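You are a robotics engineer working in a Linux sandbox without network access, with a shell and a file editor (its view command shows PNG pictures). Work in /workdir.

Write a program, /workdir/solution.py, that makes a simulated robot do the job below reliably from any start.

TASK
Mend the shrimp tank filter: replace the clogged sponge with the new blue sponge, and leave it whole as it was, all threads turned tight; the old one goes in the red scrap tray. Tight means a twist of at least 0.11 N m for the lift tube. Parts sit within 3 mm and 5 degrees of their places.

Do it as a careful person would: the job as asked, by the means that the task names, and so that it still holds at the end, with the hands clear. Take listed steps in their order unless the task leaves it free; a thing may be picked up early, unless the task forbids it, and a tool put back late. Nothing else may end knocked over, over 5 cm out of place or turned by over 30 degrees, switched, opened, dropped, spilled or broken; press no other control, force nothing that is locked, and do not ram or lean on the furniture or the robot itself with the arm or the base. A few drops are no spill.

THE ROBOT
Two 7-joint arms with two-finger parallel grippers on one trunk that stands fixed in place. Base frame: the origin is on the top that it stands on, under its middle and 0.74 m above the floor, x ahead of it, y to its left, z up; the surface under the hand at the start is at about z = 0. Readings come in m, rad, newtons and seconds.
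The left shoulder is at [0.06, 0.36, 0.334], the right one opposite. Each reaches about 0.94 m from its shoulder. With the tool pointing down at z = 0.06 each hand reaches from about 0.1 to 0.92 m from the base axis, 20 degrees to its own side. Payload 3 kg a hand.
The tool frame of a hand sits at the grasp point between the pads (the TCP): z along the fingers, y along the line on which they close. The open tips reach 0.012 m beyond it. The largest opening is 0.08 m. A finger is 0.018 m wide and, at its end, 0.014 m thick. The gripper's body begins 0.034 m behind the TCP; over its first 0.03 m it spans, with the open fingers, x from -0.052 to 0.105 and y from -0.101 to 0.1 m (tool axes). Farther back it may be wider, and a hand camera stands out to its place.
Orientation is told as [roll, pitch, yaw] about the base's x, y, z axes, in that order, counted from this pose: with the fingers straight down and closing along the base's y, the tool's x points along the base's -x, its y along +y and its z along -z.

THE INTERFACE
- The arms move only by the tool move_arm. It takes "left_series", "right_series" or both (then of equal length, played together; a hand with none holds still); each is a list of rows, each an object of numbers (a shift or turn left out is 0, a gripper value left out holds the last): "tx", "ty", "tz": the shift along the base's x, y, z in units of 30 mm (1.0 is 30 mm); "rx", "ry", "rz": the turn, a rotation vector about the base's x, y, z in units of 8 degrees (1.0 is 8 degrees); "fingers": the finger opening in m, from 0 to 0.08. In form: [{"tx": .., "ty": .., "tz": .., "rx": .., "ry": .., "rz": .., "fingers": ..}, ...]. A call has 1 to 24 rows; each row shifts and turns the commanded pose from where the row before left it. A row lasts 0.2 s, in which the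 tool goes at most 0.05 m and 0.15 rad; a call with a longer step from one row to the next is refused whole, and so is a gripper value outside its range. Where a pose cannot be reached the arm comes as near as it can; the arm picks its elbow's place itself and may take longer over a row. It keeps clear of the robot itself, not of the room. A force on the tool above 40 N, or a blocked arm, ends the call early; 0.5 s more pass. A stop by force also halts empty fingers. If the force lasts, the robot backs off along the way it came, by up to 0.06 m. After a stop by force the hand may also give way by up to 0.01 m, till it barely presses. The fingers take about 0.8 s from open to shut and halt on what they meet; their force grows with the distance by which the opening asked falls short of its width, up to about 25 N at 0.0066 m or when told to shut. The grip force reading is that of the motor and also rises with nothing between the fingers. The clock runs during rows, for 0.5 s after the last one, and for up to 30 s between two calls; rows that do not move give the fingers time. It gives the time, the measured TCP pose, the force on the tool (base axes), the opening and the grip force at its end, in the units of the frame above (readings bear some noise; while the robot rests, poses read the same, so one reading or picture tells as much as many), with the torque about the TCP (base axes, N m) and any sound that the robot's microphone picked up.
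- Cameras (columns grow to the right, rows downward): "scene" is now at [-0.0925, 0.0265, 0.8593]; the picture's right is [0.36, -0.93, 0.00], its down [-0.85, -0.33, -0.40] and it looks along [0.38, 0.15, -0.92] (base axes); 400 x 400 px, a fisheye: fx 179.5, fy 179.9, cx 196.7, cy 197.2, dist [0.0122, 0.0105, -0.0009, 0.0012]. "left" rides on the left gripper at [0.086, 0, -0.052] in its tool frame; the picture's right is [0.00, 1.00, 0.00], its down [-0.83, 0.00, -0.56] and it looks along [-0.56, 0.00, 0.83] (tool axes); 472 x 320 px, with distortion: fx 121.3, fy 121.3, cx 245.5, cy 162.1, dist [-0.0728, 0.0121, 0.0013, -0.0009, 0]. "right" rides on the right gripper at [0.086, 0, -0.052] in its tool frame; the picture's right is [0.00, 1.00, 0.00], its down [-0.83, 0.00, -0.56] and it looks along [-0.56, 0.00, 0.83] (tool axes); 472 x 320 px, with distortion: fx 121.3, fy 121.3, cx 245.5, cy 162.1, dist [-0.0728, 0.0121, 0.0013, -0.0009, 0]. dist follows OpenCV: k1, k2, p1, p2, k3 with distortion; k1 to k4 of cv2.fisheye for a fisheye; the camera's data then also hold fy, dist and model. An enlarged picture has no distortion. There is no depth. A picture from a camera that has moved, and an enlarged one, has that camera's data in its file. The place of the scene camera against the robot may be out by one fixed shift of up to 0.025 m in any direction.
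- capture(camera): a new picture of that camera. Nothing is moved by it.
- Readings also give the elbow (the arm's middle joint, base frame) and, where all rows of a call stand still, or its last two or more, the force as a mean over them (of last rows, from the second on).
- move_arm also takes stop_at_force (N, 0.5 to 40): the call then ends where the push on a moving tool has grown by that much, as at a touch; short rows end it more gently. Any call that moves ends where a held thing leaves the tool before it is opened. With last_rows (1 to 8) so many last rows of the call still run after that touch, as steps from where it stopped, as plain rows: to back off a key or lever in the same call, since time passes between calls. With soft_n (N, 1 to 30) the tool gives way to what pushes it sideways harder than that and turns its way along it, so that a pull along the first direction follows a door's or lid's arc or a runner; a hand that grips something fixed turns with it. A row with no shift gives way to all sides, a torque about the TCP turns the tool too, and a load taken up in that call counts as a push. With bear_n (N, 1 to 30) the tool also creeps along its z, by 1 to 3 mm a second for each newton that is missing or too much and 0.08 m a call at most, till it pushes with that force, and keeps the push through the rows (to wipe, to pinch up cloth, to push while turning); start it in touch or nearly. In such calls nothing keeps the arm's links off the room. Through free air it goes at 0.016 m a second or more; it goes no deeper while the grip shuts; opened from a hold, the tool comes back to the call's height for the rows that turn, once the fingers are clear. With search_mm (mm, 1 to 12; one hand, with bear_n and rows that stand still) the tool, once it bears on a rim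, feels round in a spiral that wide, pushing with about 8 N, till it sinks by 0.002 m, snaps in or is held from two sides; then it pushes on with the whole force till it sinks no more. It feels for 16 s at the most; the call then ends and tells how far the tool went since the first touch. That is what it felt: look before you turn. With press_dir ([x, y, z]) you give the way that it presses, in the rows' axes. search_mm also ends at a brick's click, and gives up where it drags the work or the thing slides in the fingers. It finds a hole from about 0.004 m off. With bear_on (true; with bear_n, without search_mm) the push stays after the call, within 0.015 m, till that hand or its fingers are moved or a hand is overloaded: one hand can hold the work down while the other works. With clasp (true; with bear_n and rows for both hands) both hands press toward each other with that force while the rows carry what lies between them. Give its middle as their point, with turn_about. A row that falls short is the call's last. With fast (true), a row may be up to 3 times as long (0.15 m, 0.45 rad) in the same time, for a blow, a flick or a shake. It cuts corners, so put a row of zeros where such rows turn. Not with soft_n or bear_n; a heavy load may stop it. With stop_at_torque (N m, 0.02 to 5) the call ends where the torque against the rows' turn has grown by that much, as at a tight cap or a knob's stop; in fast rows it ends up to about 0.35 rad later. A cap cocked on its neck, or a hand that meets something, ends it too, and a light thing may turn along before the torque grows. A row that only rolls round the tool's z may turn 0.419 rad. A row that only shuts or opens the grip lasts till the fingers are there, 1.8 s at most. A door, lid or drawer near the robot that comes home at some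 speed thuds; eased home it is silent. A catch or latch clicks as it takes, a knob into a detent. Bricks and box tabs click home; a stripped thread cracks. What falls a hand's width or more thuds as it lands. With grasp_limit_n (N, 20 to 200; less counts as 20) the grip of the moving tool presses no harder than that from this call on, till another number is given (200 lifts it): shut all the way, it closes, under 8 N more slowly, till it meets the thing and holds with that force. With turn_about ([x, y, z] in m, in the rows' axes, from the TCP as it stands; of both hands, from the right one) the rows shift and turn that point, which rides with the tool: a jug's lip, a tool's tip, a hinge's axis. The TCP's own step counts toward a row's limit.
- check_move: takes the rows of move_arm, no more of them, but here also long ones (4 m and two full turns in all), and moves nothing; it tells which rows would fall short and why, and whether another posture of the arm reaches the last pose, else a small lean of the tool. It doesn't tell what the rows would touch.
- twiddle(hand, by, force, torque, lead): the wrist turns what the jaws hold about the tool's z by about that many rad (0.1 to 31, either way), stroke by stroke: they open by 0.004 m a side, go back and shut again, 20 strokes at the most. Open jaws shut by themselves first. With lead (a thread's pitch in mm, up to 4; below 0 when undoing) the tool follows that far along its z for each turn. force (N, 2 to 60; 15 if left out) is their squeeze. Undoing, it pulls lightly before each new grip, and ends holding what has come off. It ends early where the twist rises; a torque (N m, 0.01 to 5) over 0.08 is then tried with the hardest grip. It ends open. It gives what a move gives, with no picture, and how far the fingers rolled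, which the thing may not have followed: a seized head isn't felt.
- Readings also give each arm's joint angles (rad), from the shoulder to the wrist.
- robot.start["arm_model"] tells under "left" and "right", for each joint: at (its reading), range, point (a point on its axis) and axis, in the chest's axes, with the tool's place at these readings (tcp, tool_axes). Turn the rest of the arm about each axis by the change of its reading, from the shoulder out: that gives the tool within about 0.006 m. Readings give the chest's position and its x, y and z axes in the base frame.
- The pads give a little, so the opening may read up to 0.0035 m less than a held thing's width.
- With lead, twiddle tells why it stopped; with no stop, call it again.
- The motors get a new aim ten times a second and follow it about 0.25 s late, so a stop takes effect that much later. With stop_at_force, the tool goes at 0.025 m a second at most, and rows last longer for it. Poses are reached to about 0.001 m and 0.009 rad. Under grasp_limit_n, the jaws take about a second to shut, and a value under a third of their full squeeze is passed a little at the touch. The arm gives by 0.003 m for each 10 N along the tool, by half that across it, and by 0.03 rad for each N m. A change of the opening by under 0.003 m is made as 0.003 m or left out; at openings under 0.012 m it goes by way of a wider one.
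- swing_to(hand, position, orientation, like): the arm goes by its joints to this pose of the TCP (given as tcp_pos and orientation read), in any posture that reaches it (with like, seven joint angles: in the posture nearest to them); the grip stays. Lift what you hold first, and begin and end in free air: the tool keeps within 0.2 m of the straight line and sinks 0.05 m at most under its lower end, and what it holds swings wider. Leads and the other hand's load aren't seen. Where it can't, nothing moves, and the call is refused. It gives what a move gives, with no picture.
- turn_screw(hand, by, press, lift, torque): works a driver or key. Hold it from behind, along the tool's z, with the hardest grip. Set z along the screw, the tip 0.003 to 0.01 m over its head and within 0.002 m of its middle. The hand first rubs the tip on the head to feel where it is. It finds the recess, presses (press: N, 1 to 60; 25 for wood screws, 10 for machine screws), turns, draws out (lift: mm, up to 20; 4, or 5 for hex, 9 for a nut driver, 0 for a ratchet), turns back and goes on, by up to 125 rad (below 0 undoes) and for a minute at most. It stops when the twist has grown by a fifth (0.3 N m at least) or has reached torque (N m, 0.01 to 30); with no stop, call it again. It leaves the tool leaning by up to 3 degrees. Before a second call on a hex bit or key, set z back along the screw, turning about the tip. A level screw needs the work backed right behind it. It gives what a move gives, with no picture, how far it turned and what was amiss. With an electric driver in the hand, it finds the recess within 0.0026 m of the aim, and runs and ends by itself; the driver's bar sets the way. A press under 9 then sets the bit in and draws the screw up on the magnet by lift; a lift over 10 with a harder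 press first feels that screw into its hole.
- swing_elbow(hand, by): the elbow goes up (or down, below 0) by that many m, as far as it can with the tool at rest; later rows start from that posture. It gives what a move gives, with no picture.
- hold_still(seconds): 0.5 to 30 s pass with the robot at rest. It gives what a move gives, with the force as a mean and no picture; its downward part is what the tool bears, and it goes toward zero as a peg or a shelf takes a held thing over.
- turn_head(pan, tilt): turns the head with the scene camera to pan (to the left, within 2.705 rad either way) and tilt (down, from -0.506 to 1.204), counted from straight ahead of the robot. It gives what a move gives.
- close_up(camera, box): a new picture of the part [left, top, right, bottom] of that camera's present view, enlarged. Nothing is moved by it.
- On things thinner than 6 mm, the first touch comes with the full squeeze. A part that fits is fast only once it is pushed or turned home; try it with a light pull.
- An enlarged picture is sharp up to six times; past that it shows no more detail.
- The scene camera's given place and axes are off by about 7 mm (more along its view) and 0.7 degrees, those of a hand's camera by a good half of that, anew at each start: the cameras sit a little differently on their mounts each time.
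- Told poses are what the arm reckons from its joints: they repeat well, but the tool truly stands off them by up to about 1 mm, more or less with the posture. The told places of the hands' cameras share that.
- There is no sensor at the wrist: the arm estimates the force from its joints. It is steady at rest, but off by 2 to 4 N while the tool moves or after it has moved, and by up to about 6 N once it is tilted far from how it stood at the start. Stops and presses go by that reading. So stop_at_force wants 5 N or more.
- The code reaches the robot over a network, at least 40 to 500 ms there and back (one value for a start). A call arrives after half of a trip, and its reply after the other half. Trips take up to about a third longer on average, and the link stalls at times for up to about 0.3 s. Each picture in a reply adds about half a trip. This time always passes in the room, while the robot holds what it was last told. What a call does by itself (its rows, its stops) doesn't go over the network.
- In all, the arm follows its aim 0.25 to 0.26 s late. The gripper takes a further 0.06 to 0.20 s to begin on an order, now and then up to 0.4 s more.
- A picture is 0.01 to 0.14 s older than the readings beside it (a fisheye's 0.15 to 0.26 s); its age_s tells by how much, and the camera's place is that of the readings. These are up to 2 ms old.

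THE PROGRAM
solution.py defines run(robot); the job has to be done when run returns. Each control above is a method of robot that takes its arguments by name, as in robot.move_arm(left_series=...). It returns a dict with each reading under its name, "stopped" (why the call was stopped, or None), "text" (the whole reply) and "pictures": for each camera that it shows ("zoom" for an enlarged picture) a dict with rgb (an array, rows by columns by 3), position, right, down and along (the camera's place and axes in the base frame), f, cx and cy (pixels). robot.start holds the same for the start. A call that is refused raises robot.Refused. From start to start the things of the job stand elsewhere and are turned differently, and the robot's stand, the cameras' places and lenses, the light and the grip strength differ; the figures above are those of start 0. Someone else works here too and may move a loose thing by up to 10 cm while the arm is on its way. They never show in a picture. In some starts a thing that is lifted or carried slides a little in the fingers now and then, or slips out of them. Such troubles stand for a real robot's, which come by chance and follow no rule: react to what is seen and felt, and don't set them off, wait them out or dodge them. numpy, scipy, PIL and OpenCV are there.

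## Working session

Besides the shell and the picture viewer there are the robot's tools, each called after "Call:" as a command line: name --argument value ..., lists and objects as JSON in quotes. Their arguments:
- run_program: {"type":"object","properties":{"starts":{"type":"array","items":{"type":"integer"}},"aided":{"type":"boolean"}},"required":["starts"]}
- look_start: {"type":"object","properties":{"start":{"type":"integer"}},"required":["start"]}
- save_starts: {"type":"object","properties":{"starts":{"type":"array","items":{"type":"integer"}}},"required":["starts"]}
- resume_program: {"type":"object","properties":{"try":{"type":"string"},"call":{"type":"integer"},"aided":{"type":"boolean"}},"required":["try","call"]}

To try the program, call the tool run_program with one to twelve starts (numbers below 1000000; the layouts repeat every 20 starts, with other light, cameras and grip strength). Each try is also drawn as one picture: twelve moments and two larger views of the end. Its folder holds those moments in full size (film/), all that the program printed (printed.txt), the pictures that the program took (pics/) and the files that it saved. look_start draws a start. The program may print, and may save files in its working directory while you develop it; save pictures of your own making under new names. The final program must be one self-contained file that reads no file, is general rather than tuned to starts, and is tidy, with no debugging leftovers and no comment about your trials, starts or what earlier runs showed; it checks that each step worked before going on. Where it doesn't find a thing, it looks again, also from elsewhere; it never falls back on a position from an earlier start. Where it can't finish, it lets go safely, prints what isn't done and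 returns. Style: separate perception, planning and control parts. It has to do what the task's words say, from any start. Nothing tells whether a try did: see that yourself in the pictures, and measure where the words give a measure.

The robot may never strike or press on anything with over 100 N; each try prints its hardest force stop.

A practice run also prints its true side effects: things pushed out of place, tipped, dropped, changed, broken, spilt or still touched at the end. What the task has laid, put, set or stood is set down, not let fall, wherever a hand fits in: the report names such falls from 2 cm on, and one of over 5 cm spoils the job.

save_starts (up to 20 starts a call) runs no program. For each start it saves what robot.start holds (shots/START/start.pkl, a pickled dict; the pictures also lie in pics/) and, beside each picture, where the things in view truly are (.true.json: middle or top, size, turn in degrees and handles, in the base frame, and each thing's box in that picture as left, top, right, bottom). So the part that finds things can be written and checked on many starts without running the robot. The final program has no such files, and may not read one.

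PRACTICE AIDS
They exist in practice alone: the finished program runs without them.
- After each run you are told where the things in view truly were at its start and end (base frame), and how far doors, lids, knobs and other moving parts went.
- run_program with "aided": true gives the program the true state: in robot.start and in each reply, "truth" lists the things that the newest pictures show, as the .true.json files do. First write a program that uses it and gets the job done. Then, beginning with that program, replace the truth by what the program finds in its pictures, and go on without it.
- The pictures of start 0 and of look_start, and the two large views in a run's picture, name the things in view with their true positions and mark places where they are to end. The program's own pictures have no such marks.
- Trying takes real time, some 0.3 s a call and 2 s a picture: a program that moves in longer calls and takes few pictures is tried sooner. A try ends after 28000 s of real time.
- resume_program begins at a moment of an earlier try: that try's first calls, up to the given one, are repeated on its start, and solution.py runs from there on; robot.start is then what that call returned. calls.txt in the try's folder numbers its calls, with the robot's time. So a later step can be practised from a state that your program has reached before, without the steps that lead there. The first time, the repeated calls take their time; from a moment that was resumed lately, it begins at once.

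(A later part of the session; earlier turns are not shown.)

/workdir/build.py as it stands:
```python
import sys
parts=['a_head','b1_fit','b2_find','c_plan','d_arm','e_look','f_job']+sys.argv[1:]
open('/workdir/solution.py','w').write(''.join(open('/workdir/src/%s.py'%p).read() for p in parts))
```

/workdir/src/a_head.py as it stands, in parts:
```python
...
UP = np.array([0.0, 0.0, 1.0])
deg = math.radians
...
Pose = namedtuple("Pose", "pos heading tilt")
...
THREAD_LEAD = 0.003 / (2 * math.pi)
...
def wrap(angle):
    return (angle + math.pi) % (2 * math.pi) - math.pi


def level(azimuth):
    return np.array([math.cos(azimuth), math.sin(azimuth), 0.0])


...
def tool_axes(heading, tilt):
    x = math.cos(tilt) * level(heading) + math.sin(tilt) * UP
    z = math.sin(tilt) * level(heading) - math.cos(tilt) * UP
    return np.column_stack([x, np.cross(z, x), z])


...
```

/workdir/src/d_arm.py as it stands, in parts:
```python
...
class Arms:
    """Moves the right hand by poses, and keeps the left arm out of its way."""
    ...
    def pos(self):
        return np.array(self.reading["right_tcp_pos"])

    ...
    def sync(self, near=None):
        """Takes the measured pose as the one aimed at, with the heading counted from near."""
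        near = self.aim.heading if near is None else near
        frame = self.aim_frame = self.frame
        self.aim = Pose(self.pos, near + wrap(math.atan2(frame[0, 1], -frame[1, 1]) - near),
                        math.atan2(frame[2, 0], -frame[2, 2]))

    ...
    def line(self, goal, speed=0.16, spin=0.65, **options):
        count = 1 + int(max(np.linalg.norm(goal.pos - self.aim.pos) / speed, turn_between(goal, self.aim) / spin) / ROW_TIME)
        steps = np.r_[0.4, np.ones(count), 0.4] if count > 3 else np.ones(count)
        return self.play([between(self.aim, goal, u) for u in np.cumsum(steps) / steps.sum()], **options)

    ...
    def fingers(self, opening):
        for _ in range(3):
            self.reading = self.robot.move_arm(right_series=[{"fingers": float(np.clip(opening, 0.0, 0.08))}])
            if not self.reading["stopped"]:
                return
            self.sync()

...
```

```bash
cd /workdir && cat runs/016_start56/printed.txt | head -16 | cut -c1-150; grep -E "^turn|foot|undo|ease|press" runs/007_start2/printed.txt | sed -e 's/stop None pics \[\]//' -e 's/ o \[[^]]*\]//' | cut -c1-130 | tail -n +9 | head -60
```

```text
shut h0 z0.1712 F [-0.5, 0.3, -1.5] T-0.13 g40 foot [0.203, 0.278] -73.0 tube 0.157 85.0 rel 158  []
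bear h0 z0.1712 F [-1.3, -6.6, 16.9] T-0.10 g40 foot [0.203, 0.278] -73.0 tube 0.157 85.0 rel 158  []
step h-8 z0.1713 F [-2.5, -8.5, 17.7] T-0.11 g40 foot [0.203, 0.279] -73.0 tube 0.157 77.0 rel 150  []
step h-15 z0.1711 F [-0.8, -6.9, 15.1] T-0.03 g40 foot [0.203, 0.279] -73.0 tube 0.157 69.0 rel 142  []
step h-24 z0.1707 F [-3.3, -6.9, 16.1] T0.03 g40 foot [0.203, 0.279] -73.0 tube 0.157 61.0 rel 134  []
step h-31 z0.1708 F [-2.5, -6.8, 14.9] T-0.01 g40 foot [0.203, 0.279] -73.0 tube 0.157 53.0 rel 126  []
step h-39 z0.1706 F [-1.9, -6.7, 15.7] T-0.03 g40 foot [0.203, 0.279] -73.0 tube 0.157 45.0 rel 118  []
step h-47 z0.1708 F [-1.9, -7.0, 14.8] T-0.07 g40 foot [0.203, 0.279] -73.0 tube 0.157 37.0 rel 110  []
step h-55 z0.1708 F [-2.4, -6.9, 16.6] T-0.02 g40 foot [0.203, 0.279] -73.0 tube 0.157 29.0 rel 102  []
step h-63 z0.1705 F [-2.6, -4.9, 15.4] T0.01 g40 foot [0.203, 0.279] -73.0 tube 0.157 21.0 rel 94  []
step h-71 z0.1705 F [-2.1, -6.3, 16.2] T-0.05 g39 foot [0.203, 0.279] -73.0 tube 0.157 13.0 rel 86  []
step h-79 z0.1704 F [-1.4, -4.9, 13.7] T-0.05 g40 foot [0.203, 0.279] -73.0 tube 0.157 5.0 rel 78  []
open h-79 z0.1703 F [0.3, 0.3, -1.1] T-0.07 g0 foot [0.203, 0.279] -73.0 tube 0.157 5.0 rel 78  []
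shut h0 z0.1611 F [-0.1, 0.7, -1.3] T-0.04 g40 foot [0.203, 0.278] -73.0 tube 0.157 5.0 rel 78  []
bear h0 z0.1611 F [-0.6, -8.6, 17.4] T0.00 g40 foot [0.203, 0.278] -73.0 tube 0.157 5.0 rel 78  []
step h-7 z0.1610 F [-1.4, -8.2, 16.7] T-0.01 g40 foot [0.203, 0.279] -73.0 tube 0.157 -3.0 rel 70  []
  press t 36.0 p [0.2347, 0.1415, 0.1768] F [-0.5, -1.9, 6.6] T [-0.13, 0.13, 0.02] op 0.0207 30.2 
undo t 42.2 p [0.2347, 0.1408, 0.1783] F [-0.3, -3.4, 5.8] T [-0.1, 0.09, -0.09] op 0.0207 31.5 
  ease t 43.5 p [0.2345, 0.1415, 0.1795] F [1.0, -0.5, -5.6] T [0.0, 0.17, -0.13] op 0.0207 30.6 
      foot [0.234, 0.142, 0.069] -55.0 0 tube [0.234, 0.141, 0.163] 126.0 0
  press t 49.8 p [0.2342, 0.1414, 0.1812] F [-1.3, -1.9, 6.7] T [-0.19, 0.04, 0.16] op 0.0207 31.3 
undo t 56.0 p [0.2348, 0.1429, 0.1825] F [-1.2, -0.6, 5.3] T [0.0, 0.0, -0.01] op 0.0207 30.5 
  ease t 57.2 p [0.2348, 0.1415, 0.184] F [0.5, -0.2, -5.8] T [0.0, 0.06, -0.04] op 0.0207 31.3 
      foot [0.235, 0.14, 0.069] -55.0 0 tube [0.235, 0.14, 0.164] -54.0 0
  press t 63.6 p [0.2349, 0.1416, 0.1861] F [-0.6, -2.9, 7.3] T [-0.16, 0.1, 0.1] op 0.0207 31.0 
undo t 69.8 p [0.2355, 0.1414, 0.1875] F [1.2, -2.8, 4.7] T [-0.17, 0.13, -0.01] op 0.0207 30.6 
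  ease t 71.0 p [0.2343, 0.1409, 0.1898] F [-0.2, 0.9, -5.7] T [-0.22, 0.0, 0.02] op 0.0207 31.0 
      foot [0.235, 0.141, 0.07] -53.0 0 tube [0.234, 0.141, 0.167] 126.0 0
  press t 77.2 p [0.2348, 0.1416, 0.1914] F [0.6, -1.5, 3.7] T [-0.1, 0.04, 0.0] op 0.0207 30.8 
undo t 83.4 p [0.2347, 0.1411, 0.1928] F [0.5, -1.9, 6.3] T [-0.07, 0.31, -0.06] op 0.0207 30.6 
  ease t 84.6 p [0.2341, 0.1415, 0.196] F [0.1, -0.4, -7.5] T [0.08, 0.16, -0.1] op 0.0206 31.1 
      foot [0.234, 0.141, 0.071] -53.0 0 tube [0.234, 0.141, 0.169] -54.0 0
  press t 91.0 p [0.2347, 0.1417, 0.198] F [-0.7, -3.4, 6.9] T [-0.37, 0.24, 0.06] op 0.0202 30.8 
undo t 97.2 p [0.2344, 0.1412, 0.1981] F [0.1, -1.4, 3.1] T [-0.23, 0.09, 0.07] op 0.0202 31.5 
  ease t 98.4 p [0.2345, 0.1418, 0.204] F [0.3, 0.2, -0.4] T [-0.06, 0.04, 0.06] op 0.0202 31.7 
      foot [0.234, 0.141, 0.068] -53.0 0 tube [0.235, 0.142, 0.172] 127.0 0
  press t 104.2 p [0.2345, 0.1418, 0.2044] F [-0.6, -2.3, 7.1] T [-0.18, 0.23, 0.0] op 0.0199 30.9 
undo t 110.4 p [0.2345, 0.1417, 0.2034] F [0.4, -0.2, -0.3] T [-0.03, 0.1, -0.15] op 0.0199 31.0 
  ease t 111.6 p [0.2344, 0.1413, 0.21] F [-0.3, 1.0, -0.4] T [-0.16, 0.05, -0.15] op 0.0199 30.5 
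      foot [0.235, 0.141, 0.068] 91.0 0 tube [0.234, 0.141, 0.173] -87.0 0
  press t 117.3 p [0.2346, 0.1415, 0.2102] F [-0.9, -1.7, 6.8] T [-0.19, 0.1, -0.02] op 0.0193 30.9 
undo t 125.1 p [0.2344, 0.1417, 0.2093] F [-1.0, 0.1, -0.4] T [-0.17, -0.01, 0.07] op 0.0196 31.2 
  ease t 126.3 p [0.2346, 0.1414, 0.2168] F [-0.4, 0.5, 0.1] T [-0.31, 0.17, -0.04] op 0.0196 30.9 
      foot [0.235, 0.141, 0.068] -123.0 0 tube [0.235, 0.141, 0.175] 59.0 0
      foot [0.235, 0.141, 0.068] -123.0 0 tube [0.235, 0.141, 0.204] 59.0 0
    lift tube {'centre': [0.2, -0.002, 0.035], 'size': [0.032, 0.032, 0.07], 'yaw': -31.0, 'tilt': 0, 'foot_top_z': [0.0, 0.07]}
    filter top plate {'centre': [0.234, 0.141, 0.114], 'size': [0.056, 0.056, 0.016], 'yaw': -124.0, 'tilt': 0, 'foot_top_z': [0.1
```

```bash
cd /workdir
cat > src/x_exp.py <<'EOF'

def run(robot):
    arms = Arms(robot)
    tight = arms.pos[1] > 0.2
    arms.sync(deg(357 if tight else 410))
    high = arms.aim.heading
    low = high - deg(80 if tight else 240)
    inward = np.r_[[0.06, -0.36] - arms.pos[:2], 0]; inward /= np.linalg.norm(inward)
    S = {}
    def truth(tag):
        r = arms.reading
        t = {x['name']: x for x in robot.close_up(camera='right', box=[130, 60, 340, 260]).get('truth', [])}
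        f, u = t.get('sponge filter foot'), t.get('lift tube')
        S['f'] = np.array(f['centre'])
        print(tag, 'h%d' % math.degrees(Rotation.from_matrix(arms.frame @ tool_axes(high, 0).T).as_rotvec()[2]), 'z%.4f' % arms.pos[2], 'F', r['right_force'], 'T%.2f' % r['right_wrist_torque'][2], 'g%.0f' % arms.squeeze,
              'foot', f['centre'][:2], f['yaw'], 'rel', round(math.degrees(wrap(deg(u['yaw'] - f['yaw'])))), (r['stopped'] or '')[:40], [v for k, v in r.items() if 'sound' in k])
    def turn(angle, spin=0.65, **kw):
        a = arms.aim
        return arms.line(a._replace(heading=a.heading + angle, pos=a.pos + UP * THREAD_LEAD * angle), spin=spin, **kw)
    def press(d):
        arms.line(arms.aim._replace(pos=arms.aim.pos + d * (0.28 * inward - UP)), speed=0.02)
    def shut(limit):
        arms.reading = robot.move_arm(right_series=[{'fingers': 0.0}], grasp_limit_n=limit)
    def regrip(heading):
        arms.fingers(0.04); arms.sync()
        arms.line(Pose(np.r_[S['f'][:2] + [-0.0005, 0.0008], 0.170], heading, 0.0), spin=1.5)
    shut(20); truth('shut')
    turn(deg(-24)); truth('free-'); turn(deg(24)); truth('free+')
    done = 0
    for stroke in range(4):
        while arms.aim.heading > low + deg(10) and done < 2:
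            press(0.009); truth('press')
            stop = turn(low - arms.aim.heading, stop_at_torque=0.25); truth('stroke')
            if stop:
                press(0.009); truth('press'); turn(deg(-8), spin=0.3); truth('proof'); done += 1
            press(-0.009); truth('ease')
        if done >= 2: break
        regrip(high); shut(20); truth('shut')
    regrip(high - deg(60)); truth('open'); shut(200); truth('shut')
    for k in range(3):
        turn(deg(8)); truth('undo free')
    press(0.009); truth('press')
    for k in range(3):
        turn(deg(4)); truth('undo pressed')
    press(-0.009)
    for k in range(2):
        turn(deg(8)); truth('undo free')
    arms.fingers(0.04)
EOF
python3 build.py x_exp
```

```text
(no output)
```

Call:
resume_program --try "015_start56" --call 584 --aided true

```text
start 56: the program ran to its end; ended at 784 s after 65 calls; force stops 0; side effects: none; picture: runs/017_start56/film.png
truly, at the start (base frame, m): sponge filter foot middle [0.196, 0.266, 0.068], turned -75.0 degrees; filter stone basket middle [0.196, 0.266, 0.032], turned -75.0 degrees; blue sponge middle [0.258, 0.12, 0.018], turned 140.0 degrees; white sponge middle [0.196, 0.266, 0.093], turned -75.0 degrees; filter top plate middle [0.196, 0.266, 0.114], turned -75.0 degrees; lift tube middle [0.196, 0.266, 0.157], turned -75.0 degrees; clogged sponge middle [0.196, 0.266, 0.062], turned -75.0 degrees; filter scrap top [0.435, 0.015, 0.004], turned -28.0 degrees; sponge filter leaflet middle [0.371, 0.442, 0.133], turned -50.0 degrees; red scrap tray middle [0.435, 0.015, 0.015], turned -28.0 degrees
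truly, at the end (base frame, m): sponge filter foot middle [0.204, 0.278, 0.068], turned -33.0 degrees; filter stone basket middle [0.204, 0.279, 0.032], turned -32.0 degrees; blue sponge middle [0.203, 0.279, 0.062], turned 174.0 degrees; white sponge middle [0.203, 0.279, 0.093], turned 173.0 degrees; filter top plate middle [0.203, 0.279, 0.114], turned -54.0 degrees; lift tube middle [0.204, 0.278, 0.157], turned -16.0 degrees; clogged sponge middle [0.432, 0.013, 0.022], turned -106.0 degrees; filter scrap top [0.435, 0.015, 0.004], turned -28.0 degrees; sponge filter leaflet middle [0.371, 0.442, 0.133], turned -50.0 degrees; red scrap tray middle [0.435, 0.015, 0.015], turned -28.0 degrees
1708 F [-1.1, 1.0, 0.1] T0.00 g20 foot [0.203, 0.278] -73.0 rel 134  []
free+ h0 z0.1713 F [-1.7, 1.8, -0.4] T0.05 g20 foot [0.202, 0.279] -70.0 rel 155  []
press h0 z0.1709 F [-1.5, 2.8, 14.3] T-0.16 g20 foot [0.202, 0.279] -70.0 rel 155  []
stroke h-79 z0.1700 F [-2.1, 0.9, 11.5] T0.03 g20 foot [0.202, 0.279] -70.0 rel 75  []
ease h-79 z0.1704 F [-1.8, 1.6, -0.7] T0.02 g20 foot [0.203, 0.279] -70.0 rel 75  []
shut h0 z0.1698 F [-0.7, -1.7, 0.2] T0.02 g20 foot [0.202, 0.279] -70.0 rel 75  []
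press h0 z0.1696 F [-1.5, -3.1, 15.0] T-0.06 g20 foot [0.202, 0.279] -70.0 rel 75  []
stroke h-79 z0.1678 F [-0.8, -0.6, -1.5] T-0.06 g20 foot [0.202, 0.279] -71.0 rel 3 stopped in row 13 (right hand): the torq []
press h-79 z0.1677 F [-0.9, -2.5, 14.6] T-0.06 g20 foot [0.202, 0.279] -71.0 rel 3  []
proof h-86 z0.1669 F [-0.4, -1.2, 15.1] T0.26 g21 foot [0.202, 0.279] -71.0 rel 3  []
ease h-87 z0.1672 F [0.4, 1.6, 0.6] T-0.13 g21 foot [0.202, 0.279] -71.0 rel 3  []
shut h0 z0.1701 F [0.5, -0.1, -0.2] T-0.01 g20 foot [0.201, 0.279] -71.0 rel 3  []
press h0 z0.1699 F [-1.7, -4.9, 16.9] T-0.08 g20 foot [0.201, 0.279] -71.0 rel 3  []
stroke h-10 z0.1683 F [-0.5, -0.9, 0.0] T-0.08 g19 foot [0.201, 0.278] -70.0 rel 4 stopped in row 3 (right hand): the torqu []
press h-10 z0.1682 F [-0.1, -1.5, 17.9] T-0.02 g19 foot [0.201, 0.278] -70.0 rel 4  []
proof h-18 z0.1669 F [-1.5, 0.8, 14.8] T0.19 g20 foot [0.201, 0.278] -70.0 rel 3  []
ease h-18 z0.1672 F [-1.0, -0.4, 1.8] T0.02 g20 foot [0.201, 0.278] -71.0 rel 3  []
open h-60 z0.1713 F [-0.1, 0.9, -1.5] T-0.08 g0 foot [0.201, 0.277] -71.0 rel 3  []
shut h-60 z0.1708 F [0.1, 1.2, -0.7] T-0.06 g40 foot [0.203, 0.278] -71.0 rel 3  []
undo free h-52 z0.1709 F [2.1, -3.0, 3.8] T-0.08 g40 foot [0.203, 0.278] -63.0 rel 3  []
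undo free h-44 z0.1705 F [-1.3, -0.1, 0.6] T0.10 g40 foot [0.202, 0.278] -55.0 rel 3  []
undo free h-36 z0.1709 F [-0.5, 1.9, -0.4] T-0.03 g40 foot [0.202, 0.279] -48.0 rel 4  []
press h-36 z0.1703 F [-0.7, 0.3, 14.3] T-0.10 g40 foot [0.203, 0.278] -48.0 rel 4  []
undo pressed h-32 z0.1704 F [-1.0, 1.8, 14.1] T0.02 g40 foot [0.203, 0.278] -48.0 rel 8  []
undo pressed h-28 z0.1704 F [-1.6, 0.1, 14.4] T-0.05 g40 foot [0.203, 0.278] -48.0 rel 12  []
undo pressed h-24 z0.1704 F [-0.4, 1.0, 15.4] T-0.05 g40 foot [0.203, 0.278] -48.0 rel 16  []
undo free h-15 z0.1709 F [0.4, 3.0, -0.4] T-0.13 g41 foot [0.203, 0.28] -40.0 rel 16  []
undo free h-7 z0.1708 F [0.7, -0.2, -0.4] T-0.13 g40 foot [0.204, 0.279] -33.0 rel 17  []
```

```bash
cd /workdir && cat runs/017_start56/printed.txt | cut -c1-150 | head -20
```

```text
shut h0 z0.1711 F [-0.1, 1.2, -0.9] T-0.10 g20 foot [0.203, 0.278] -73.0 rel 158  []
free- h-23 z0.1708 F [-1.1, 1.0, 0.1] T0.00 g20 foot [0.203, 0.278] -73.0 rel 134  []
free+ h0 z0.1713 F [-1.7, 1.8, -0.4] T0.05 g20 foot [0.202, 0.279] -70.0 rel 155  []
press h0 z0.1709 F [-1.5, 2.8, 14.3] T-0.16 g20 foot [0.202, 0.279] -70.0 rel 155  []
stroke h-79 z0.1700 F [-2.1, 0.9, 11.5] T0.03 g20 foot [0.202, 0.279] -70.0 rel 75  []
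ease h-79 z0.1704 F [-1.8, 1.6, -0.7] T0.02 g20 foot [0.203, 0.279] -70.0 rel 75  []
shut h0 z0.1698 F [-0.7, -1.7, 0.2] T0.02 g20 foot [0.202, 0.279] -70.0 rel 75  []
press h0 z0.1696 F [-1.5, -3.1, 15.0] T-0.06 g20 foot [0.202, 0.279] -70.0 rel 75  []
stroke h-79 z0.1678 F [-0.8, -0.6, -1.5] T-0.06 g20 foot [0.202, 0.279] -71.0 rel 3 stopped in row 13 (right hand): the torq []
press h-79 z0.1677 F [-0.9, -2.5, 14.6] T-0.06 g20 foot [0.202, 0.279] -71.0 rel 3  []
proof h-86 z0.1669 F [-0.4, -1.2, 15.1] T0.26 g21 foot [0.202, 0.279] -71.0 rel 3  []
ease h-87 z0.1672 F [0.4, 1.6, 0.6] T-0.13 g21 foot [0.202, 0.279] -71.0 rel 3  []
shut h0 z0.1701 F [0.5, -0.1, -0.2] T-0.01 g20 foot [0.201, 0.279] -71.0 rel 3  []
press h0 z0.1699 F [-1.7, -4.9, 16.9] T-0.08 g20 foot [0.201, 0.279] -71.0 rel 3  []
stroke h-10 z0.1683 F [-0.5, -0.9, 0.0] T-0.08 g19 foot [0.201, 0.278] -70.0 rel 4 stopped in row 3 (right hand): the torqu []
press h-10 z0.1682 F [-0.1, -1.5, 17.9] T-0.02 g19 foot [0.201, 0.278] -70.0 rel 4  []
proof h-18 z0.1669 F [-1.5, 0.8, 14.8] T0.19 g20 foot [0.201, 0.278] -70.0 rel 3  []
ease h-18 z0.1672 F [-1.0, -0.4, 1.8] T0.02 g20 foot [0.201, 0.278] -71.0 rel 3  []
open h-60 z0.1713 F [-0.1, 0.9, -1.5] T-0.08 g0 foot [0.201, 0.277] -71.0 rel 3  []
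shut h-60 z0.1708 F [0.1, 1.2, -0.7] T-0.06 g40 foot [0.203, 0.278] -71.0 rel 3  []
```

```bash
cd /workdir
awk '$1>=125 && $1<=400' runs/015_start42/trace.txt | grep -v -E "match_filter|approach" | sed -e 's/stopped in row/row/' -e 's/; the commanded pose.*one//' | cut -c1-150 | grep -v "fit_held 0.[89]"
```

```text
 130  151.3  check_filter ferr [-1.3  0.9] y-51
 138  161.6  check_hold top plate d[-0.   0.   0.3] tilt 0.1 op 0.0286 f41.8 err [-0.2  0.1  0.4] tilt 0/0
 139  161.6  check_hold top plate d[-0.1  0.   0.3] tilt 0.1 op 0.0286 f41.8 err [-1.1  0.1  0.4] tilt 0/0
 139  161.6 == park top plate
 145  169.5  check_hold top plate d[-0.1  0.  -3.8] tilt 0.1 op 0.0283 f40.6 err [-0.6  1.2  0.7] tilt 0/0
 148  174.3  STOP move_arm {'stop_at_force': 6} row 8 (right hand): the force on the tool changed by as much as was asked; the commanded pose now l [0
 151  177.6  match_part top plate score 0.93 err [-0.4  0.6  0. ] tilt 0/0
 151  177.6 == take white sponge 
 156  182.0  check_filter ferr [-0.2  0.4] y-51
 160  188.5  STOP move_arm {} row 1 (right hand): the held thing left the tool [0.2366, 0.143, 0.098] [-0.1, 1.5, 1.5]
 169  199.4  STOP move_arm {} row 1 (right hand): the held thing left the tool [0.2361, 0.1434, 0.1496] [-0.5, 2.0, -0.7]
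 172  202.6   fit_held 0.45 lean 1.0 
 172  202.6   fit_held 0.56 lean 29.3 {'wide': True}
 172  202.6  check_hold white sponge d[22.3  0.  -5.8] tilt 15.9 op 0.0455 f0.1 err [-12.6   8.9  56.6] tilt 29/0
 174  204.2   fit_held 0.58 lean 26.6 
 174  204.2   fit_held 0.52 lean 34.0 {'wide': True}
 174  204.2  check_hold white sponge d[ 21.2   0.  -13. ] tilt 15.9 op 0.0455 f0.2 err [-11.6   8.6  70.2] tilt 29/0
 176  205.5   fit_held 0.60 lean 25.4 
 176  205.5   fit_held 0.59 lean 9.7 {'wide': True}
 176  205.5  check_hold white sponge d[ 21.2   0.  -18.7] tilt 15.9 op 0.0455 f0.1 err [-11.6   8.7  71.5] tilt 29/0
 176  205.5 == park white sponge
 180  210.8   fit_held 0.03 lean 0.5 
 180  210.8   fit_held 0.07 lean 39.1 {'wide': True}
 180  210.8  !! Setback('the white sponge has slipped from the hand')
 180  210.8 PRINT Setback: the white sponge has slipped from the hand.
 180  210.8 == back_off 
 182  214.2 == search 
 185  216.4   match_on_stem white sponge score 0.00 z 0.0760 err [-2.2 -2.6 -4. ] tilt 0/0
 185  216.4   match_on_stem white sponge score 0.00 z 0.1160 err [-2.2 -2.6 36. ] tilt 0/0
 187  216.4   match_part white sponge score 0.56 err [ 512.  -471.7  -62.5] tilt 61/0
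 190  220.9   match_on_stem white sponge score 0.93 z 0.0791 err [-0.8  0.2 -0.9] tilt 0/0
 190  220.9   match_on_stem white sponge score 0.31 z 0.1142 err [ 2.1  0.8 34.2] tilt 0/0
 191  220.9 == take white sponge 
 196  225.4  check_filter ferr [-0.2  0.7] y-51
 202  233.7  STOP move_arm {} row 1 (right hand): the held thing left the tool [0.2355, 0.1438, 0.0978] [0.2, 0.7, 1.6]
 205  237.6  STOP move_arm {} row 1 (right hand): the held thing left the tool [0.2361, 0.1436, 0.15] [-0.1, -0.4, 1.1]
 208  239.4  check_hold white sponge d[ 0.3  0.  -3.1] tilt 45.3 op 0.0456 f2.4 err [-0.4  0.7  0.3] tilt 0/1
 210  240.5  check_hold white sponge d[ 0.5  0.  -3. ] tilt 45.3 op 0.0456 f1.9 err [-0.7  0.7  0.2] tilt 0/1
 211  240.5  check_hold white sponge d[ 0.4  0.  -3.3] tilt 45.3 op 0.0456 f1.9 err [-0.7  0.7 -0.1] tilt 0/1
 211  240.5 == park white sponge
 217  249.3  check_hold white sponge d[-0.4  0.  -3.8] tilt 45.3 op 0.0456 f2.0 err [ 0.6 -0.1 -0.4] tilt 0/1
 223  257.4  match_part white sponge score 0.93 err [-0.6  0.3 -0. ] tilt 0/0
 223  257.4 == take clogged sponge 
 228  262.4  check_filter ferr [-0.4  0.6] y-51
 232  270.5  STOP move_arm {} row 1 (right hand): the held thing left the tool [0.2357, 0.1434, 0.0651] [1.9, 1.3, 0.8]
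 235  274.9  STOP move_arm {} row 1 (right hand): the held thing left the tool [0.2359, 0.1432, 0.1526] [0.1, 0.9, -1.0]
 238  276.7  check_hold clogged sponge d[ 0.9  0.  -9.6] tilt 45.1 op 0.0465 f2.8 err [-0.6  0.6  2.2] tilt 0/1
 240  278.0  check_hold clogged sponge d[ -0.    0.  -11.9] tilt 45.1 op 0.0465 f2.3 err [ 0.5  0.2 -0.3] tilt 0/1
 242  279.0  check_hold clogged sponge d[ -0.1   0.  -11.6] tilt 45.1 op 0.0465 f2.7 err [ 0.1 -0.1 -0.1] tilt 0/0
 242  279.0 == scrap clogged sponge
 248  287.4  check_hold clogged sponge d[ -0.    0.  -11.7] tilt 45.1 op 0.0465 f3.1 err [ 0.3  0.1 -0. ] tilt 0/0
 255  297.2  match_part clogged sponge score 0.88 err [-0.5  0.2 -0. ] tilt 0/0
 255  297.2 == take blue sponge 
 261  305.1  match_part blue sponge score 0.95 err [-0.   0.8 -0. ] tilt 0/0
 266  310.6  match_part blue sponge score 0.91 err [0.1 0.6 0. ] tilt 0/0
 267  312.1  STOP move_arm {} row 1 (right hand): the held thing left the tool [0.3737, 0.0116, 0.0216] [0.6, 1.4, 3.2]
 270  314.1  check_hold blue sponge d[ 0.1  0.  -0.5] tilt 44.9 op 0.0461 f1.9 err [ 0.2  0.4 -0.4] tilt 0/0
 272  315.2  check_hold blue sponge d[ 0.6  0.  -0.4] tilt 44.9 op 0.0461 f1.5 err [ 0.6  0.3 -0.5] tilt 0/0
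 272  315.2 == mount blue sponge
 277  321.6  check_hold blue sponge d[ 0.6  0.  -0.5] tilt 44.9 op 0.0461 f1.2 err [ 0.7 -0.2  0.3] tilt 0/0
 279  321.6  check_filter ferr [-0.8  0.8] y-51
 284  325.7  check_hold blue sponge d[ 0.9  0.  -0.3] tilt 44.9 op 0.0461 f1.5 err [-0.2 -0.2  0.1] tilt 0/0
 287  329.6   check_hold blue sponge d[ 1.   0.  -0.6] tilt 44.9 op 0.0461 f2.2 err [ 0.4 -0.   0.1] tilt 0/0
 287  329.6  feel_down [0. 0. 0.]
 291  334.2    fit_held 0.34 lean 0.5 
 291  334.2    fit_held 0.60 lean 15.5 {'wide': True}
 291  334.2   check_hold blue sponge d[ -8.5   0.  -24.7] tilt 60.4 op 0.0521 f0.1 err [ 3.1 -2.1 44.8] tilt 15/0
 291  334.2  feel_down [0. 0. 0.]
 296  343.0   match_on_stem blue sponge score 0.94 z 0.0437 err [ 0.5 -0.3 -0.3] tilt 0/0
 296  343.0   match_on_stem blue sponge score 0.45 z 0.1132 err [ 0.8  0.4 69.2] tilt 0/0
 296  343.0 == take white sponge 
 300  347.9  !! Setback('something has been moved')
 300  347.9 PRINT Setback: something has been moved.
 300  347.9 == back_off 
 302  350.8 == search 
 305  353.0   match_on_stem white sponge score 0.12 z 0.0759 err [-108.3  406.9   75.9] tilt 0/0
 305  353.0   match_on_stem white sponge score -0.08 z 0.1199 err [-105.8  407.1  119.9] tilt 0/0
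 307  353.0   match_part white sponge score 0.88 err [-0.6 -0.2 -0. ] tilt 0/0
 307  353.0 == take white sponge 
 312  357.1  match_part white sponge score 0.91 err [-0.5 -0.  -0. ] tilt 0/0
 316  361.8  match_part white sponge score 0.86 err [-0.3 -0.  -0. ] tilt 0/0
 317  363.4  STOP move_arm {} row 1 (right hand): the held thing left the tool [0.3408, -0.2645, 0.0183] [0.7, 1.0, 0.4]
 320  365.4  check_hold white sponge d[ 0.3  0.  -0.3] tilt 44.9 op 0.0445 f1.9 err [-0.3  0.5 -0.2] tilt 0/0
 322  366.4  check_hold white sponge d[ 0.2  0.  -0.4] tilt 44.9 op 0.0445 f2.6 err [-0.2  0.4 -0.6] tilt 0/0
 322  366.4 == mount white sponge
 327  373.1  check_hold white sponge d[ 0.1  0.  -1.1] tilt 44.9 op 0.0445 f2.3 err [ 0.3  0.3 -1.1] tilt 0/0
 329  373.1  check_filter ferr [-1.   1.2] y-51
 334  377.1  check_hold white sponge d[ 0.   0.  -0.7] tilt 44.9 op 0.0445 f2.4 err [ 0.3  0.1 -0.7] tilt 0/0
 338  381.9   check_hold white sponge d[ 0.3  0.  -1. ] tilt 44.9 op 0.0445 f1.9 err [ 0.   0.3 -1.1] tilt 0/0
 338  381.9  feel_down [0. 0. 0.]
 342  386.3    fit_held 0.40 lean 3.2 
 342  386.3   check_hold white sponge d[  1.9   0.  -26.1] tilt 44.9 op 0.0515 f0.0 err [-1.2  2.3  7.8] tilt 0/0
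 342  386.3  feel_down [0. 0. 0.]
 347  393.0   match_on_stem white sponge score 0.95 z 0.0801 err [0.2 0.4 0.1] tilt 0/0
 347  393.0   match_on_stem white sponge score 0.47 z 0.1135 err [-2.2  3.7 33.5] tilt 0/0
 347  393.0 == take top plate 
 352  397.4  match_part top plate score 0.94 err [-0.2  0.3  0. ] tilt 0/0
 356  402.1  match_part top plate score 0.87 err [-0.4  0.3  0. ] tilt 0/0
 359  405.2  check_hold top plate d[0.9 0.  0.8] tilt -0.0 op 0.0286 f41.6 err [-0.6  0.4  0.6] tilt 0/0
 360  405.2  check_hold top plate d[0.9 0.  0.9] tilt -0.0 op 0.0286 f41.6 err [-0.5  0.3  0.7] tilt 0/0
 360  405.2 == mount top plate
 366  414.0  check_hold top plate d[ 1.3  0.  -4.7] tilt -0.0 op 0.0283 f41.8 err [-0.5 -0.1  0.3] tilt 0/1
 368  414.0  check_filter ferr [-1.  -0.1] y-51
 371  415.6  check_hold top plate d[ 1.3  0.  -4.4] tilt -0.0 op 0.0283 f42.1 err [-0.4  0.1  0.1] tilt 0/1
 374  421.7  feel_down [0. 0. 0.]
 376  425.0  STOP move_arm {'stop_at_force': 6} row 9 (right hand): the force on the tool changed by as much as was asked; the commanded pose now l [0
 379  428.1   match_on_stem top plate score 0.88 z 0.1062 err [-0.3  0.1  0.2] tilt 0/0
 379  428.1   match_on_stem top plate score 0.54 z 0.1139 err [-4.   1.9  7.9] tilt 0/0
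 379  428.1 == take lift tube 
 386  433.7  match_part lift tube score 0.90 err [-0.5 -0.3 -0. ] tilt 0/0
 390  438.4  match_part lift tube score 0.85 err [ 0.1 -0.4  0. ] tilt 0/0
 393  441.0  check_hold lift tube d[-0.7  0.   0.4] tilt -0.1 op 0.0206 f41.8 err [ 0.1 -0.1  0.2] tilt 0/0
 394  441.0  check_hold lift tube d[-0.6  0.   0.4] tilt -0.1 op 0.0206 f41.8 err [ 0.  -0.   0.2] tilt 0/0
 394  441.0 == mount lift tube
```

```bash
cd /workdir && grep -v '^$' runs/008_start2/printed.txt | sed -e 's/stop None pics \[\]//' -e 's/ o \[[^]]*\]//' -e "s/'size.*'yaw/yaw/" -e 's/ T \[[^]]*\]//' | tail -n +17 | cut -c1-140 | head -40
```

```text
lift t 171.3 p [0.2347, 0.1412, 0.1092] F [0.7, -0.9, -1.8] op 0.0491 19.5 
lift t 172.9 p [0.2353, 0.1415, 0.1129] F [0.5, -1.3, -5.2] op 0.0491 19.3 
lift t 174.5 p [0.2354, 0.1411, 0.117] F [0.9, -0.4, -3.7] op 0.049 18.4 
lift t 176.1 p [0.2348, 0.1419, 0.1211] F [0.1, 1.0, -3.5] op 0.0491 19.8 
lift t 177.5 p [0.2342, 0.1416, 0.1255] F [-1.0, 0.5, -3.1] op 0.049 18.3 
lift t 179.5 p [0.2354, 0.1419, 0.1635] F [0.5, -0.6, 0.1] op 0.0437 2.2 stop stopped in row 8 (right hand): the held thing left the tool; t
    white sponge {'centre': [0.235, 0.14, 0.15], yaw': -120.0, 'tilt': 0, 'foot_top_z': [0.137, 0.163]}
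    clogged sponge {'centre': [0.235, 0.139, 0.062], yaw': -130.0, 'tilt': 0, 'foot_top_z': [0.044, 0.08]}
    sponge filter foot {'centre': [0.234, 0.14, 0.068], yaw': -129.0, 'tilt': 0, 'foot_top_z': [0.0, 0.136]}
set t 188.8 p [0.3603, -0.1203, 0.0261] F [1.0, -0.4, -0.2] op 0.0435 2.1 stop stopped in row 9 (right hand): the force on the tool changed 
    white sponge {'centre': [0.359, -0.122, 0.013], yaw': -120.0, 'tilt': 0, 'foot_top_z': [0.0, 0.026]}
tilted t 196.4 p [0.2351, 0.1414, 0.1997] F [-0.4, 0.4, -1.6] op 0.0797 0.1 
[2.759, -0.991, -1.669, 2.494, -2.19, 0.663, -1.728]
down t 200.3 p [0.2362, 0.1412, 0.1097] F [0.9, 1.6, -1.2] op 0.0797 0.1 
down t 202.8 p [0.2348, 0.1413, 0.0694] F [-0.5, 0.4, -0.6] op 0.0797 0.1 
[2.857, -1.386, -1.951, 2.428, -2.592, 0.836, -1.751]
grip 0.054 t 204.5 p [0.2347, 0.1412, 0.0694] F [-0.5, 0.1, -0.9] op 0.0538 0.6 stop stopped in row 1 (right hand): the held thing left the 
grip 0.05 t 206.2 p [0.2348, 0.1414, 0.0695] F [-0.5, 0.1, -1.5] op 0.0507 3.1 
grip 0.046 t 207.2 p [0.2352, 0.1415, 0.0695] F [-0.4, 1.6, -1.7] op 0.0501 17.3 
lift t 208.8 p [0.2347, 0.1417, 0.0736] F [1.1, 0.4, -1.5] op 0.0496 15.4 
lift t 210.4 p [0.2351, 0.1415, 0.0768] F [0.2, 2.1, -3.0] op 0.0491 13.9 
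lift t 212.0 p [0.2347, 0.1412, 0.0809] F [-0.7, 1.7, -4.0] op 0.0491 14.4 
lift t 214.6 p [0.2343, 0.1417, 0.1301] F [-1.1, 0.3, -4.6] op 0.0498 16.6 
lift t 217.2 p [0.235, 0.141, 0.1704] F [0.5, -0.4, -2.2] op 0.047 2.2 
    clogged sponge {'centre': [0.232, 0.134, 0.152], yaw': -120.0, 'tilt': 3, 'foot_top_z': [0.133, 0.172]}
    sponge filter foot {'centre': [0.23, 0.132, 0.068], yaw': -126.0, 'tilt': 0, 'foot_top_z': [0.0, 0.136]}
    filter stone basket {'centre': [0.23, 0.132, 0.032], yaw': -126.0, 'tilt': 0, 'foot_top_z': [0.02, 0.044]}
```

```bash
cd /workdir && cat > src/x_exp.py <<'EOF'

def run(robot):
    arms = Arms(robot)
    S = {}
    def truth(tag):
        r = arms.reading
        t = {x['name']: x for x in robot.close_up(camera='right', box=[100, 40, 400, 300]).get('truth', [])}
        f, u = t.get('sponge filter foot'), t.get('blue sponge')
        S['u'] = u['centre'][2] - 0.018
        print(tag, 't%.1f' % r['clock'], 'd%.1f' % (1000 * (S['u'] + 0.021 - arms.pos[2])), 'z%.3f' % S['u'], 'F', r['right_force'], 'op%.4f g%.1f' % (arms.opening, arms.squeeze),
              'foot', f and f['centre'], 'sp', u['centre'][:2], u['yaw'], u['tilt'], (r['stopped'] or '')[29:50])
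    home = arms.aim
    def to(z, **kw):
        for _ in range(3):
            if arms.line(home._replace(pos=np.r_[home.pos[:2], z + 0.021]), **kw) != 'slip': break
    truth('start')
    for opening in (0.0508, 0.0500, 0.0493, 0.0514):
        arms.fingers(opening); truth('open %.4f' % opening)
        to(0.113, speed=0.01, stop_at_force=6); truth('over')
        if S['u'] > 0.117:
            to(0.105, speed=0.01, stop_at_force=6); truth('more')
        if 0.1 < S['u'] < 0.117:
            arms.fingers(opening - 0.003); truth('pinch')
            to(0.046, speed=0.025, stop_at_force=8); truth('down')
        arms.fingers(0.068); truth('free'); to(0.044)
        arms.fingers(0.049); truth('take')
        to(0.08, speed=0.04); truth('up')
        to(0.127, speed=0.04); truth('top')
        arms.fingers(0.046); truth('carry')
EOF
python3 build.py x_exp
```

```text
(no output)
```

Call:
resume_program --try "015_start56" --call 331 --aided true

```text
start 56: the program ran to its end; ended at 465 s after 65 calls; force stops 0; side effects: filter new is still touched; picture: runs/018_start56/film.png
truly, at the start (base frame, m): sponge filter foot middle [0.196, 0.266, 0.068], turned -75.0 degrees; filter stone basket middle [0.196, 0.266, 0.032], turned -75.0 degrees; blue sponge middle [0.258, 0.12, 0.018], turned 140.0 degrees; white sponge middle [0.196, 0.266, 0.093], turned -75.0 degrees; filter top plate middle [0.196, 0.266, 0.114], turned -75.0 degrees; lift tube middle [0.196, 0.266, 0.157], turned -75.0 degrees; clogged sponge middle [0.196, 0.266, 0.062], turned -75.0 degrees; filter scrap top [0.435, 0.015, 0.004], turned -28.0 degrees; sponge filter leaflet middle [0.371, 0.442, 0.133], turned -50.0 degrees; red scrap tray middle [0.435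, 0.015, 0.015], turned -28.0 degrees
truly, at the end (base frame, m): sponge filter foot middle [0.205, 0.27, 0.068], turned -68.0 degrees; filter stone basket middle [0.205, 0.27, 0.032], turned -68.0 degrees; blue sponge middle [0.205, 0.27, 0.133], turned 136.0 degrees; white sponge middle [0.375, 0.135, 0.013], turned -55.0 degrees; filter top plate middle [0.511, 0.135, 0.008], turned -106.0 degrees; lift tube middle [0.236, -0.045, 0.035], turned -164.0 degrees; clogged sponge middle [0.432, 0.013, 0.022], turned -106.0 degrees; filter scrap top [0.435, 0.015, 0.004], turned -28.0 degrees; sponge filter leaflet middle [0.371, 0.442, 0.133], turned -50.0 degrees; red scrap tray middle [0.435, 0.015, 0.015], turned -28.0 degrees
, 0.27] 136.0 0 
carry t416.4 d-10.9 z0.117 F [-1.6, -1.9, -0.6] op0.0488 g17.8 foot [0.205, 0.27, 0.068] sp [0.205, 0.27] 136.0 0 
open 0.0500 t418.4 d-83.6 z0.044 F [-1.5, -1.7, -1.5] op0.0500 g0.1 foot [0.205, 0.27, 0.068] sp [0.205, 0.27] 136.0 0 
over t421.5 d-69.5 z0.044 F [0.6, -1.3, 0.8] op0.0500 g0.1 foot [0.205, 0.27, 0.068] sp [0.205, 0.27] 136.0 0 
free t423.2 d-69.5 z0.044 F [0.6, -1.3, 0.8] op0.0678 g0.1 foot [0.205, 0.27, 0.068] sp [0.205, 0.27] 136.0 0 
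take t426.0 d-0.3 z0.044 F [-0.1, -1.5, 0.4] op0.0492 g1.9 foot [0.205, 0.27, 0.068] sp [0.205, 0.27] 136.0 0 
up t428.5 d-8.0 z0.073 F [0.1, -1.7, -1.5] op0.0492 g1.9 foot [0.205, 0.27, 0.068] sp [0.205, 0.27] 136.0 0 
top t431.1 d-12.3 z0.116 F [1.2, -1.7, -1.5] op0.0502 g4.7 foot [0.205, 0.27, 0.068] sp [0.205, 0.27] 136.0 0 
carry t432.6 d-12.2 z0.116 F [1.2, -1.6, -1.4] op0.0488 g14.7 foot [0.205, 0.27, 0.068] sp [0.205, 0.27] 136.0 0 
open 0.0493 t434.5 d-84.1 z0.044 F [0.0, -1.7, -0.5] op0.0488 g0.0 foot [0.205, 0.27, 0.068] sp [0.205, 0.27] 136.0 0 
over t437.6 d-70.2 z0.044 F [-1.0, -1.3, 0.7] op0.0488 g0.1 foot [0.205, 0.27, 0.068] sp [0.205, 0.27] 136.0 0 
free t439.1 d-70.2 z0.044 F [-1.1, -1.2, 0.7] op0.0678 g0.0 foot [0.205, 0.27, 0.068] sp [0.205, 0.27] 136.0 0 
take t442.1 d-0.8 z0.044 F [-0.4, -1.2, 0.2] op0.0492 g1.6 foot [0.205, 0.27, 0.068] sp [0.205, 0.27] 136.0 0 
up t444.6 d-10.5 z0.070 F [0.8, -1.8, -1.2] op0.0494 g2.1 foot [0.205, 0.27, 0.068] sp [0.205, 0.27] 136.0 0 
top t447.3 d-13.1 z0.115 F [0.1, -2.9, -1.3] op0.0492 g1.5 foot [0.205, 0.27, 0.068] sp [0.205, 0.27] 136.0 1 
carry t448.7 d-13.0 z0.115 F [-0.1, -3.0, -1.3] op0.0488 g14.1 foot [0.205, 0.27, 0.068] sp [0.205, 0.27] 136.0 0 
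open 0.0514 t450.6 d-84.1 z0.044 F [0.1, -1.1, -1.5] op0.0509 g0.1 foot [0.205, 0.27, 0.068] sp [0.205, 0.271] 135.0 0 
over t453.6 d-69.8 z0.044 F [0.5, -1.9, -0.1] op0.0509 g0.2 foot [0.205, 0.27, 0.068] sp [0.205, 0.271] 135.0 0 
free t455.1 d-69.8 z0.044 F [0.6, -1.9, -0.1] op0.0678 g0.0 foot [0.205, 0.27, 0.068] sp [0.205, 0.271] 135.0 0 
take t458.1 d-1.0 z0.044 F [0.9, -1.3, 0.4] op0.0490 g0.6 foot [0.205, 0.27, 0.068] sp [0.205, 0.27] 136.0 0 
up t460.6 d-8.9 z0.072 F [-0.4, -1.5, -0.6] op0.0496 g2.6 foot [0.205, 0.27, 0.068] sp [0.205, 0.27] 136.0 0 
top t463.3 d-12.2 z0.116 F [0.5, -1.5, -1.6] op0.0496 g2.9 foot [0.205, 0.27, 0.068] sp [0.205, 0.27] 136.0 0 
carry t464.8 d-12.9 z0.115 F [0.5, -1.7, -1.7] op0.0488 g16.7 foot [0.205, 0.27, 0.068] sp [0.205, 0.27] 136.0 0
```

```bash
cd /workdir && cat runs/018_start56/printed.txt | cut -c1-150 | head -24
```

```text
start t397.8 d0.3 z0.127 F [-0.3, -1.4, 0.9] op0.0464 g1.9 foot [0.205, 0.27, 0.068] sp [0.204, 0.27] 130.0 0 
open 0.0508 t399.4 d-7.5 z0.119 F [1.1, -2.4, 0.0] op0.0505 g0.7 foot [0.205, 0.27, 0.068] sp [0.205, 0.27] 132.0 1 
over t402.2 d-8.0 z0.105 F [0.3, -1.9, -0.2] op0.0507 g1.5 foot [0.205, 0.27, 0.068] sp [0.205, 0.27] 133.0 1 
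pinch t403.7 d-7.8 z0.105 F [0.3, -1.9, -0.2] op0.0496 g11.4 foot [0.205, 0.27, 0.068] sp [0.205, 0.27] 133.0 1 
down t405.5 d-6.3 z0.103 F [0.7, -0.9, 0.3] op0.0490 g10.0 foot [0.205, 0.27, 0.068] sp [0.205, 0.27] 135.0 0 : the force on the to
free t407.0 d-66.1 z0.044 F [0.0, -1.3, 0.4] op0.0680 g0.0 foot [0.205, 0.27, 0.068] sp [0.205, 0.27] 135.0 0 
take t409.8 d-0.9 z0.044 F [-0.4, -0.6, 0.9] op0.0496 g1.6 foot [0.205, 0.27, 0.068] sp [0.205, 0.27] 135.0 0 
up t412.3 d-7.2 z0.074 F [-0.7, -1.2, -1.6] op0.0496 g1.8 foot [0.205, 0.27, 0.068] sp [0.205, 0.27] 136.0 0 
top t415.0 d-10.3 z0.117 F [-0.9, -1.7, -1.2] op0.0494 g1.6 foot [0.205, 0.27, 0.068] sp [0.205, 0.27] 136.0 0 
carry t416.4 d-10.9 z0.117 F [-1.6, -1.9, -0.6] op0.0488 g17.8 foot [0.205, 0.27, 0.068] sp [0.205, 0.27] 136.0 0 
open 0.0500 t418.4 d-83.6 z0.044 F [-1.5, -1.7, -1.5] op0.0500 g0.1 foot [0.205, 0.27, 0.068] sp [0.205, 0.27] 136.0 0 
over t421.5 d-69.5 z0.044 F [0.6, -1.3, 0.8] op0.0500 g0.1 foot [0.205, 0.27, 0.068] sp [0.205, 0.27] 136.0 0 
free t423.2 d-69.5 z0.044 F [0.6, -1.3, 0.8] op0.0678 g0.1 foot [0.205, 0.27, 0.068] sp [0.205, 0.27] 136.0 0 
take t426.0 d-0.3 z0.044 F [-0.1, -1.5, 0.4] op0.0492 g1.9 foot [0.205, 0.27, 0.068] sp [0.205, 0.27] 136.0 0 
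up t428.5 d-8.0 z0.073 F [0.1, -1.7, -1.5] op0.0492 g1.9 foot [0.205, 0.27, 0.068] sp [0.205, 0.27] 136.0 0 
top t431.1 d-12.3 z0.116 F [1.2, -1.7, -1.5] op0.0502 g4.7 foot [0.205, 0.27, 0.068] sp [0.205, 0.27] 136.0 0 
carry t432.6 d-12.2 z0.116 F [1.2, -1.6, -1.4] op0.0488 g14.7 foot [0.205, 0.27, 0.068] sp [0.205, 0.27] 136.0 0 
open 0.0493 t434.5 d-84.1 z0.044 F [0.0, -1.7, -0.5] op0.0488 g0.0 foot [0.205, 0.27, 0.068] sp [0.205, 0.27] 136.0 0 
over t437.6 d-70.2 z0.044 F [-1.0, -1.3, 0.7] op0.0488 g0.1 foot [0.205, 0.27, 0.068] sp [0.205, 0.27] 136.0 0 
free t439.1 d-70.2 z0.044 F [-1.1, -1.2, 0.7] op0.0678 g0.0 foot [0.205, 0.27, 0.068] sp [0.205, 0.27] 136.0 0 
take t442.1 d-0.8 z0.044 F [-0.4, -1.2, 0.2] op0.0492 g1.6 foot [0.205, 0.27, 0.068] sp [0.205, 0.27] 136.0 0 
up t444.6 d-10.5 z0.070 F [0.8, -1.8, -1.2] op0.0494 g2.1 foot [0.205, 0.27, 0.068] sp [0.205, 0.27] 136.0 0 
top t447.3 d-13.1 z0.115 F [0.1, -2.9, -1.3] op0.0492 g1.5 foot [0.205, 0.27, 0.068] sp [0.205, 0.27] 136.0 1 
carry t448.7 d-13.0 z0.115 F [-0.1, -3.0, -1.3] op0.0488 g14.1 foot [0.205, 0.27, 0.068] sp [0.205, 0.27] 136.0 0 
```

```bash
cd /workdir
cat > src/x_exp.py <<'EOF'

def run(robot):
    arms = Arms(robot)
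    S = {}
    name, half, grip, seat = ('blue sponge', 0.018, 0.021, 0.044) if arms.pos[1] > 0.2 else ('white sponge', 0.013, 0.018, 0.080)
    def truth(tag):
        r = arms.reading
        t = {x['name']: x for x in robot.close_up(camera='right', box=[100, 40, 400, 300]).get('truth', [])}
        f, u = t.get('sponge filter foot'), t.get(name)
        S['u'] = u['centre'][2] - half; S['d'] = S['u'] + grip - arms.pos[2]
        print(tag, 'd%.0f' % (1000 * S['d']), 'z%.3f' % S['u'], 'op%.4f g%.1f' % (arms.opening, arms.squeeze), (r['stopped'] or '')[15:50], end=' | ')
    home = arms.aim; off = np.zeros(2)
    def to(z, **kw):
        for _ in range(3):
            if arms.line(home._replace(pos=np.r_[home.pos[:2] + off, z + grip]), **kw) != 'slip': break
            print('slipstop', end=' ')
    truth('start')
    side = np.cross(UP, level(home.heading))[:2]; fwd = level(home.heading)[:2]
    for opening, o in ((0.0508, 0 * side), (0.0508, 0.001 * side), (0.0508, -0.0015 * fwd), (0.0503, 0 * side), (0.0513, 0 * side), (0.0508, 0.0015 * fwd), (0.0508, -0.001 * side)):
        off = o
        print('\n', opening, o, end=': ')
        to(0.1200 - S['d'], speed=0.02); truth('rest')
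        arms.fingers(opening); truth('open')
        to(seat + 0.001 - S['d'], speed=0.04); truth('down')
        arms.fingers(0.068); to(seat)
        arms.fingers(opening)
        to(0.132, speed=0.08); truth('top')
        arms.fingers(0.046); truth('carry')
        if S['u'] < 0.1:
            arms.fingers(0.068); to(seat); arms.fingers(0.0505); to(0.135, speed=0.08); arms.fingers(0.046); truth('again')
EOF
python3 build.py x_exp
```

```text
(no output)
```

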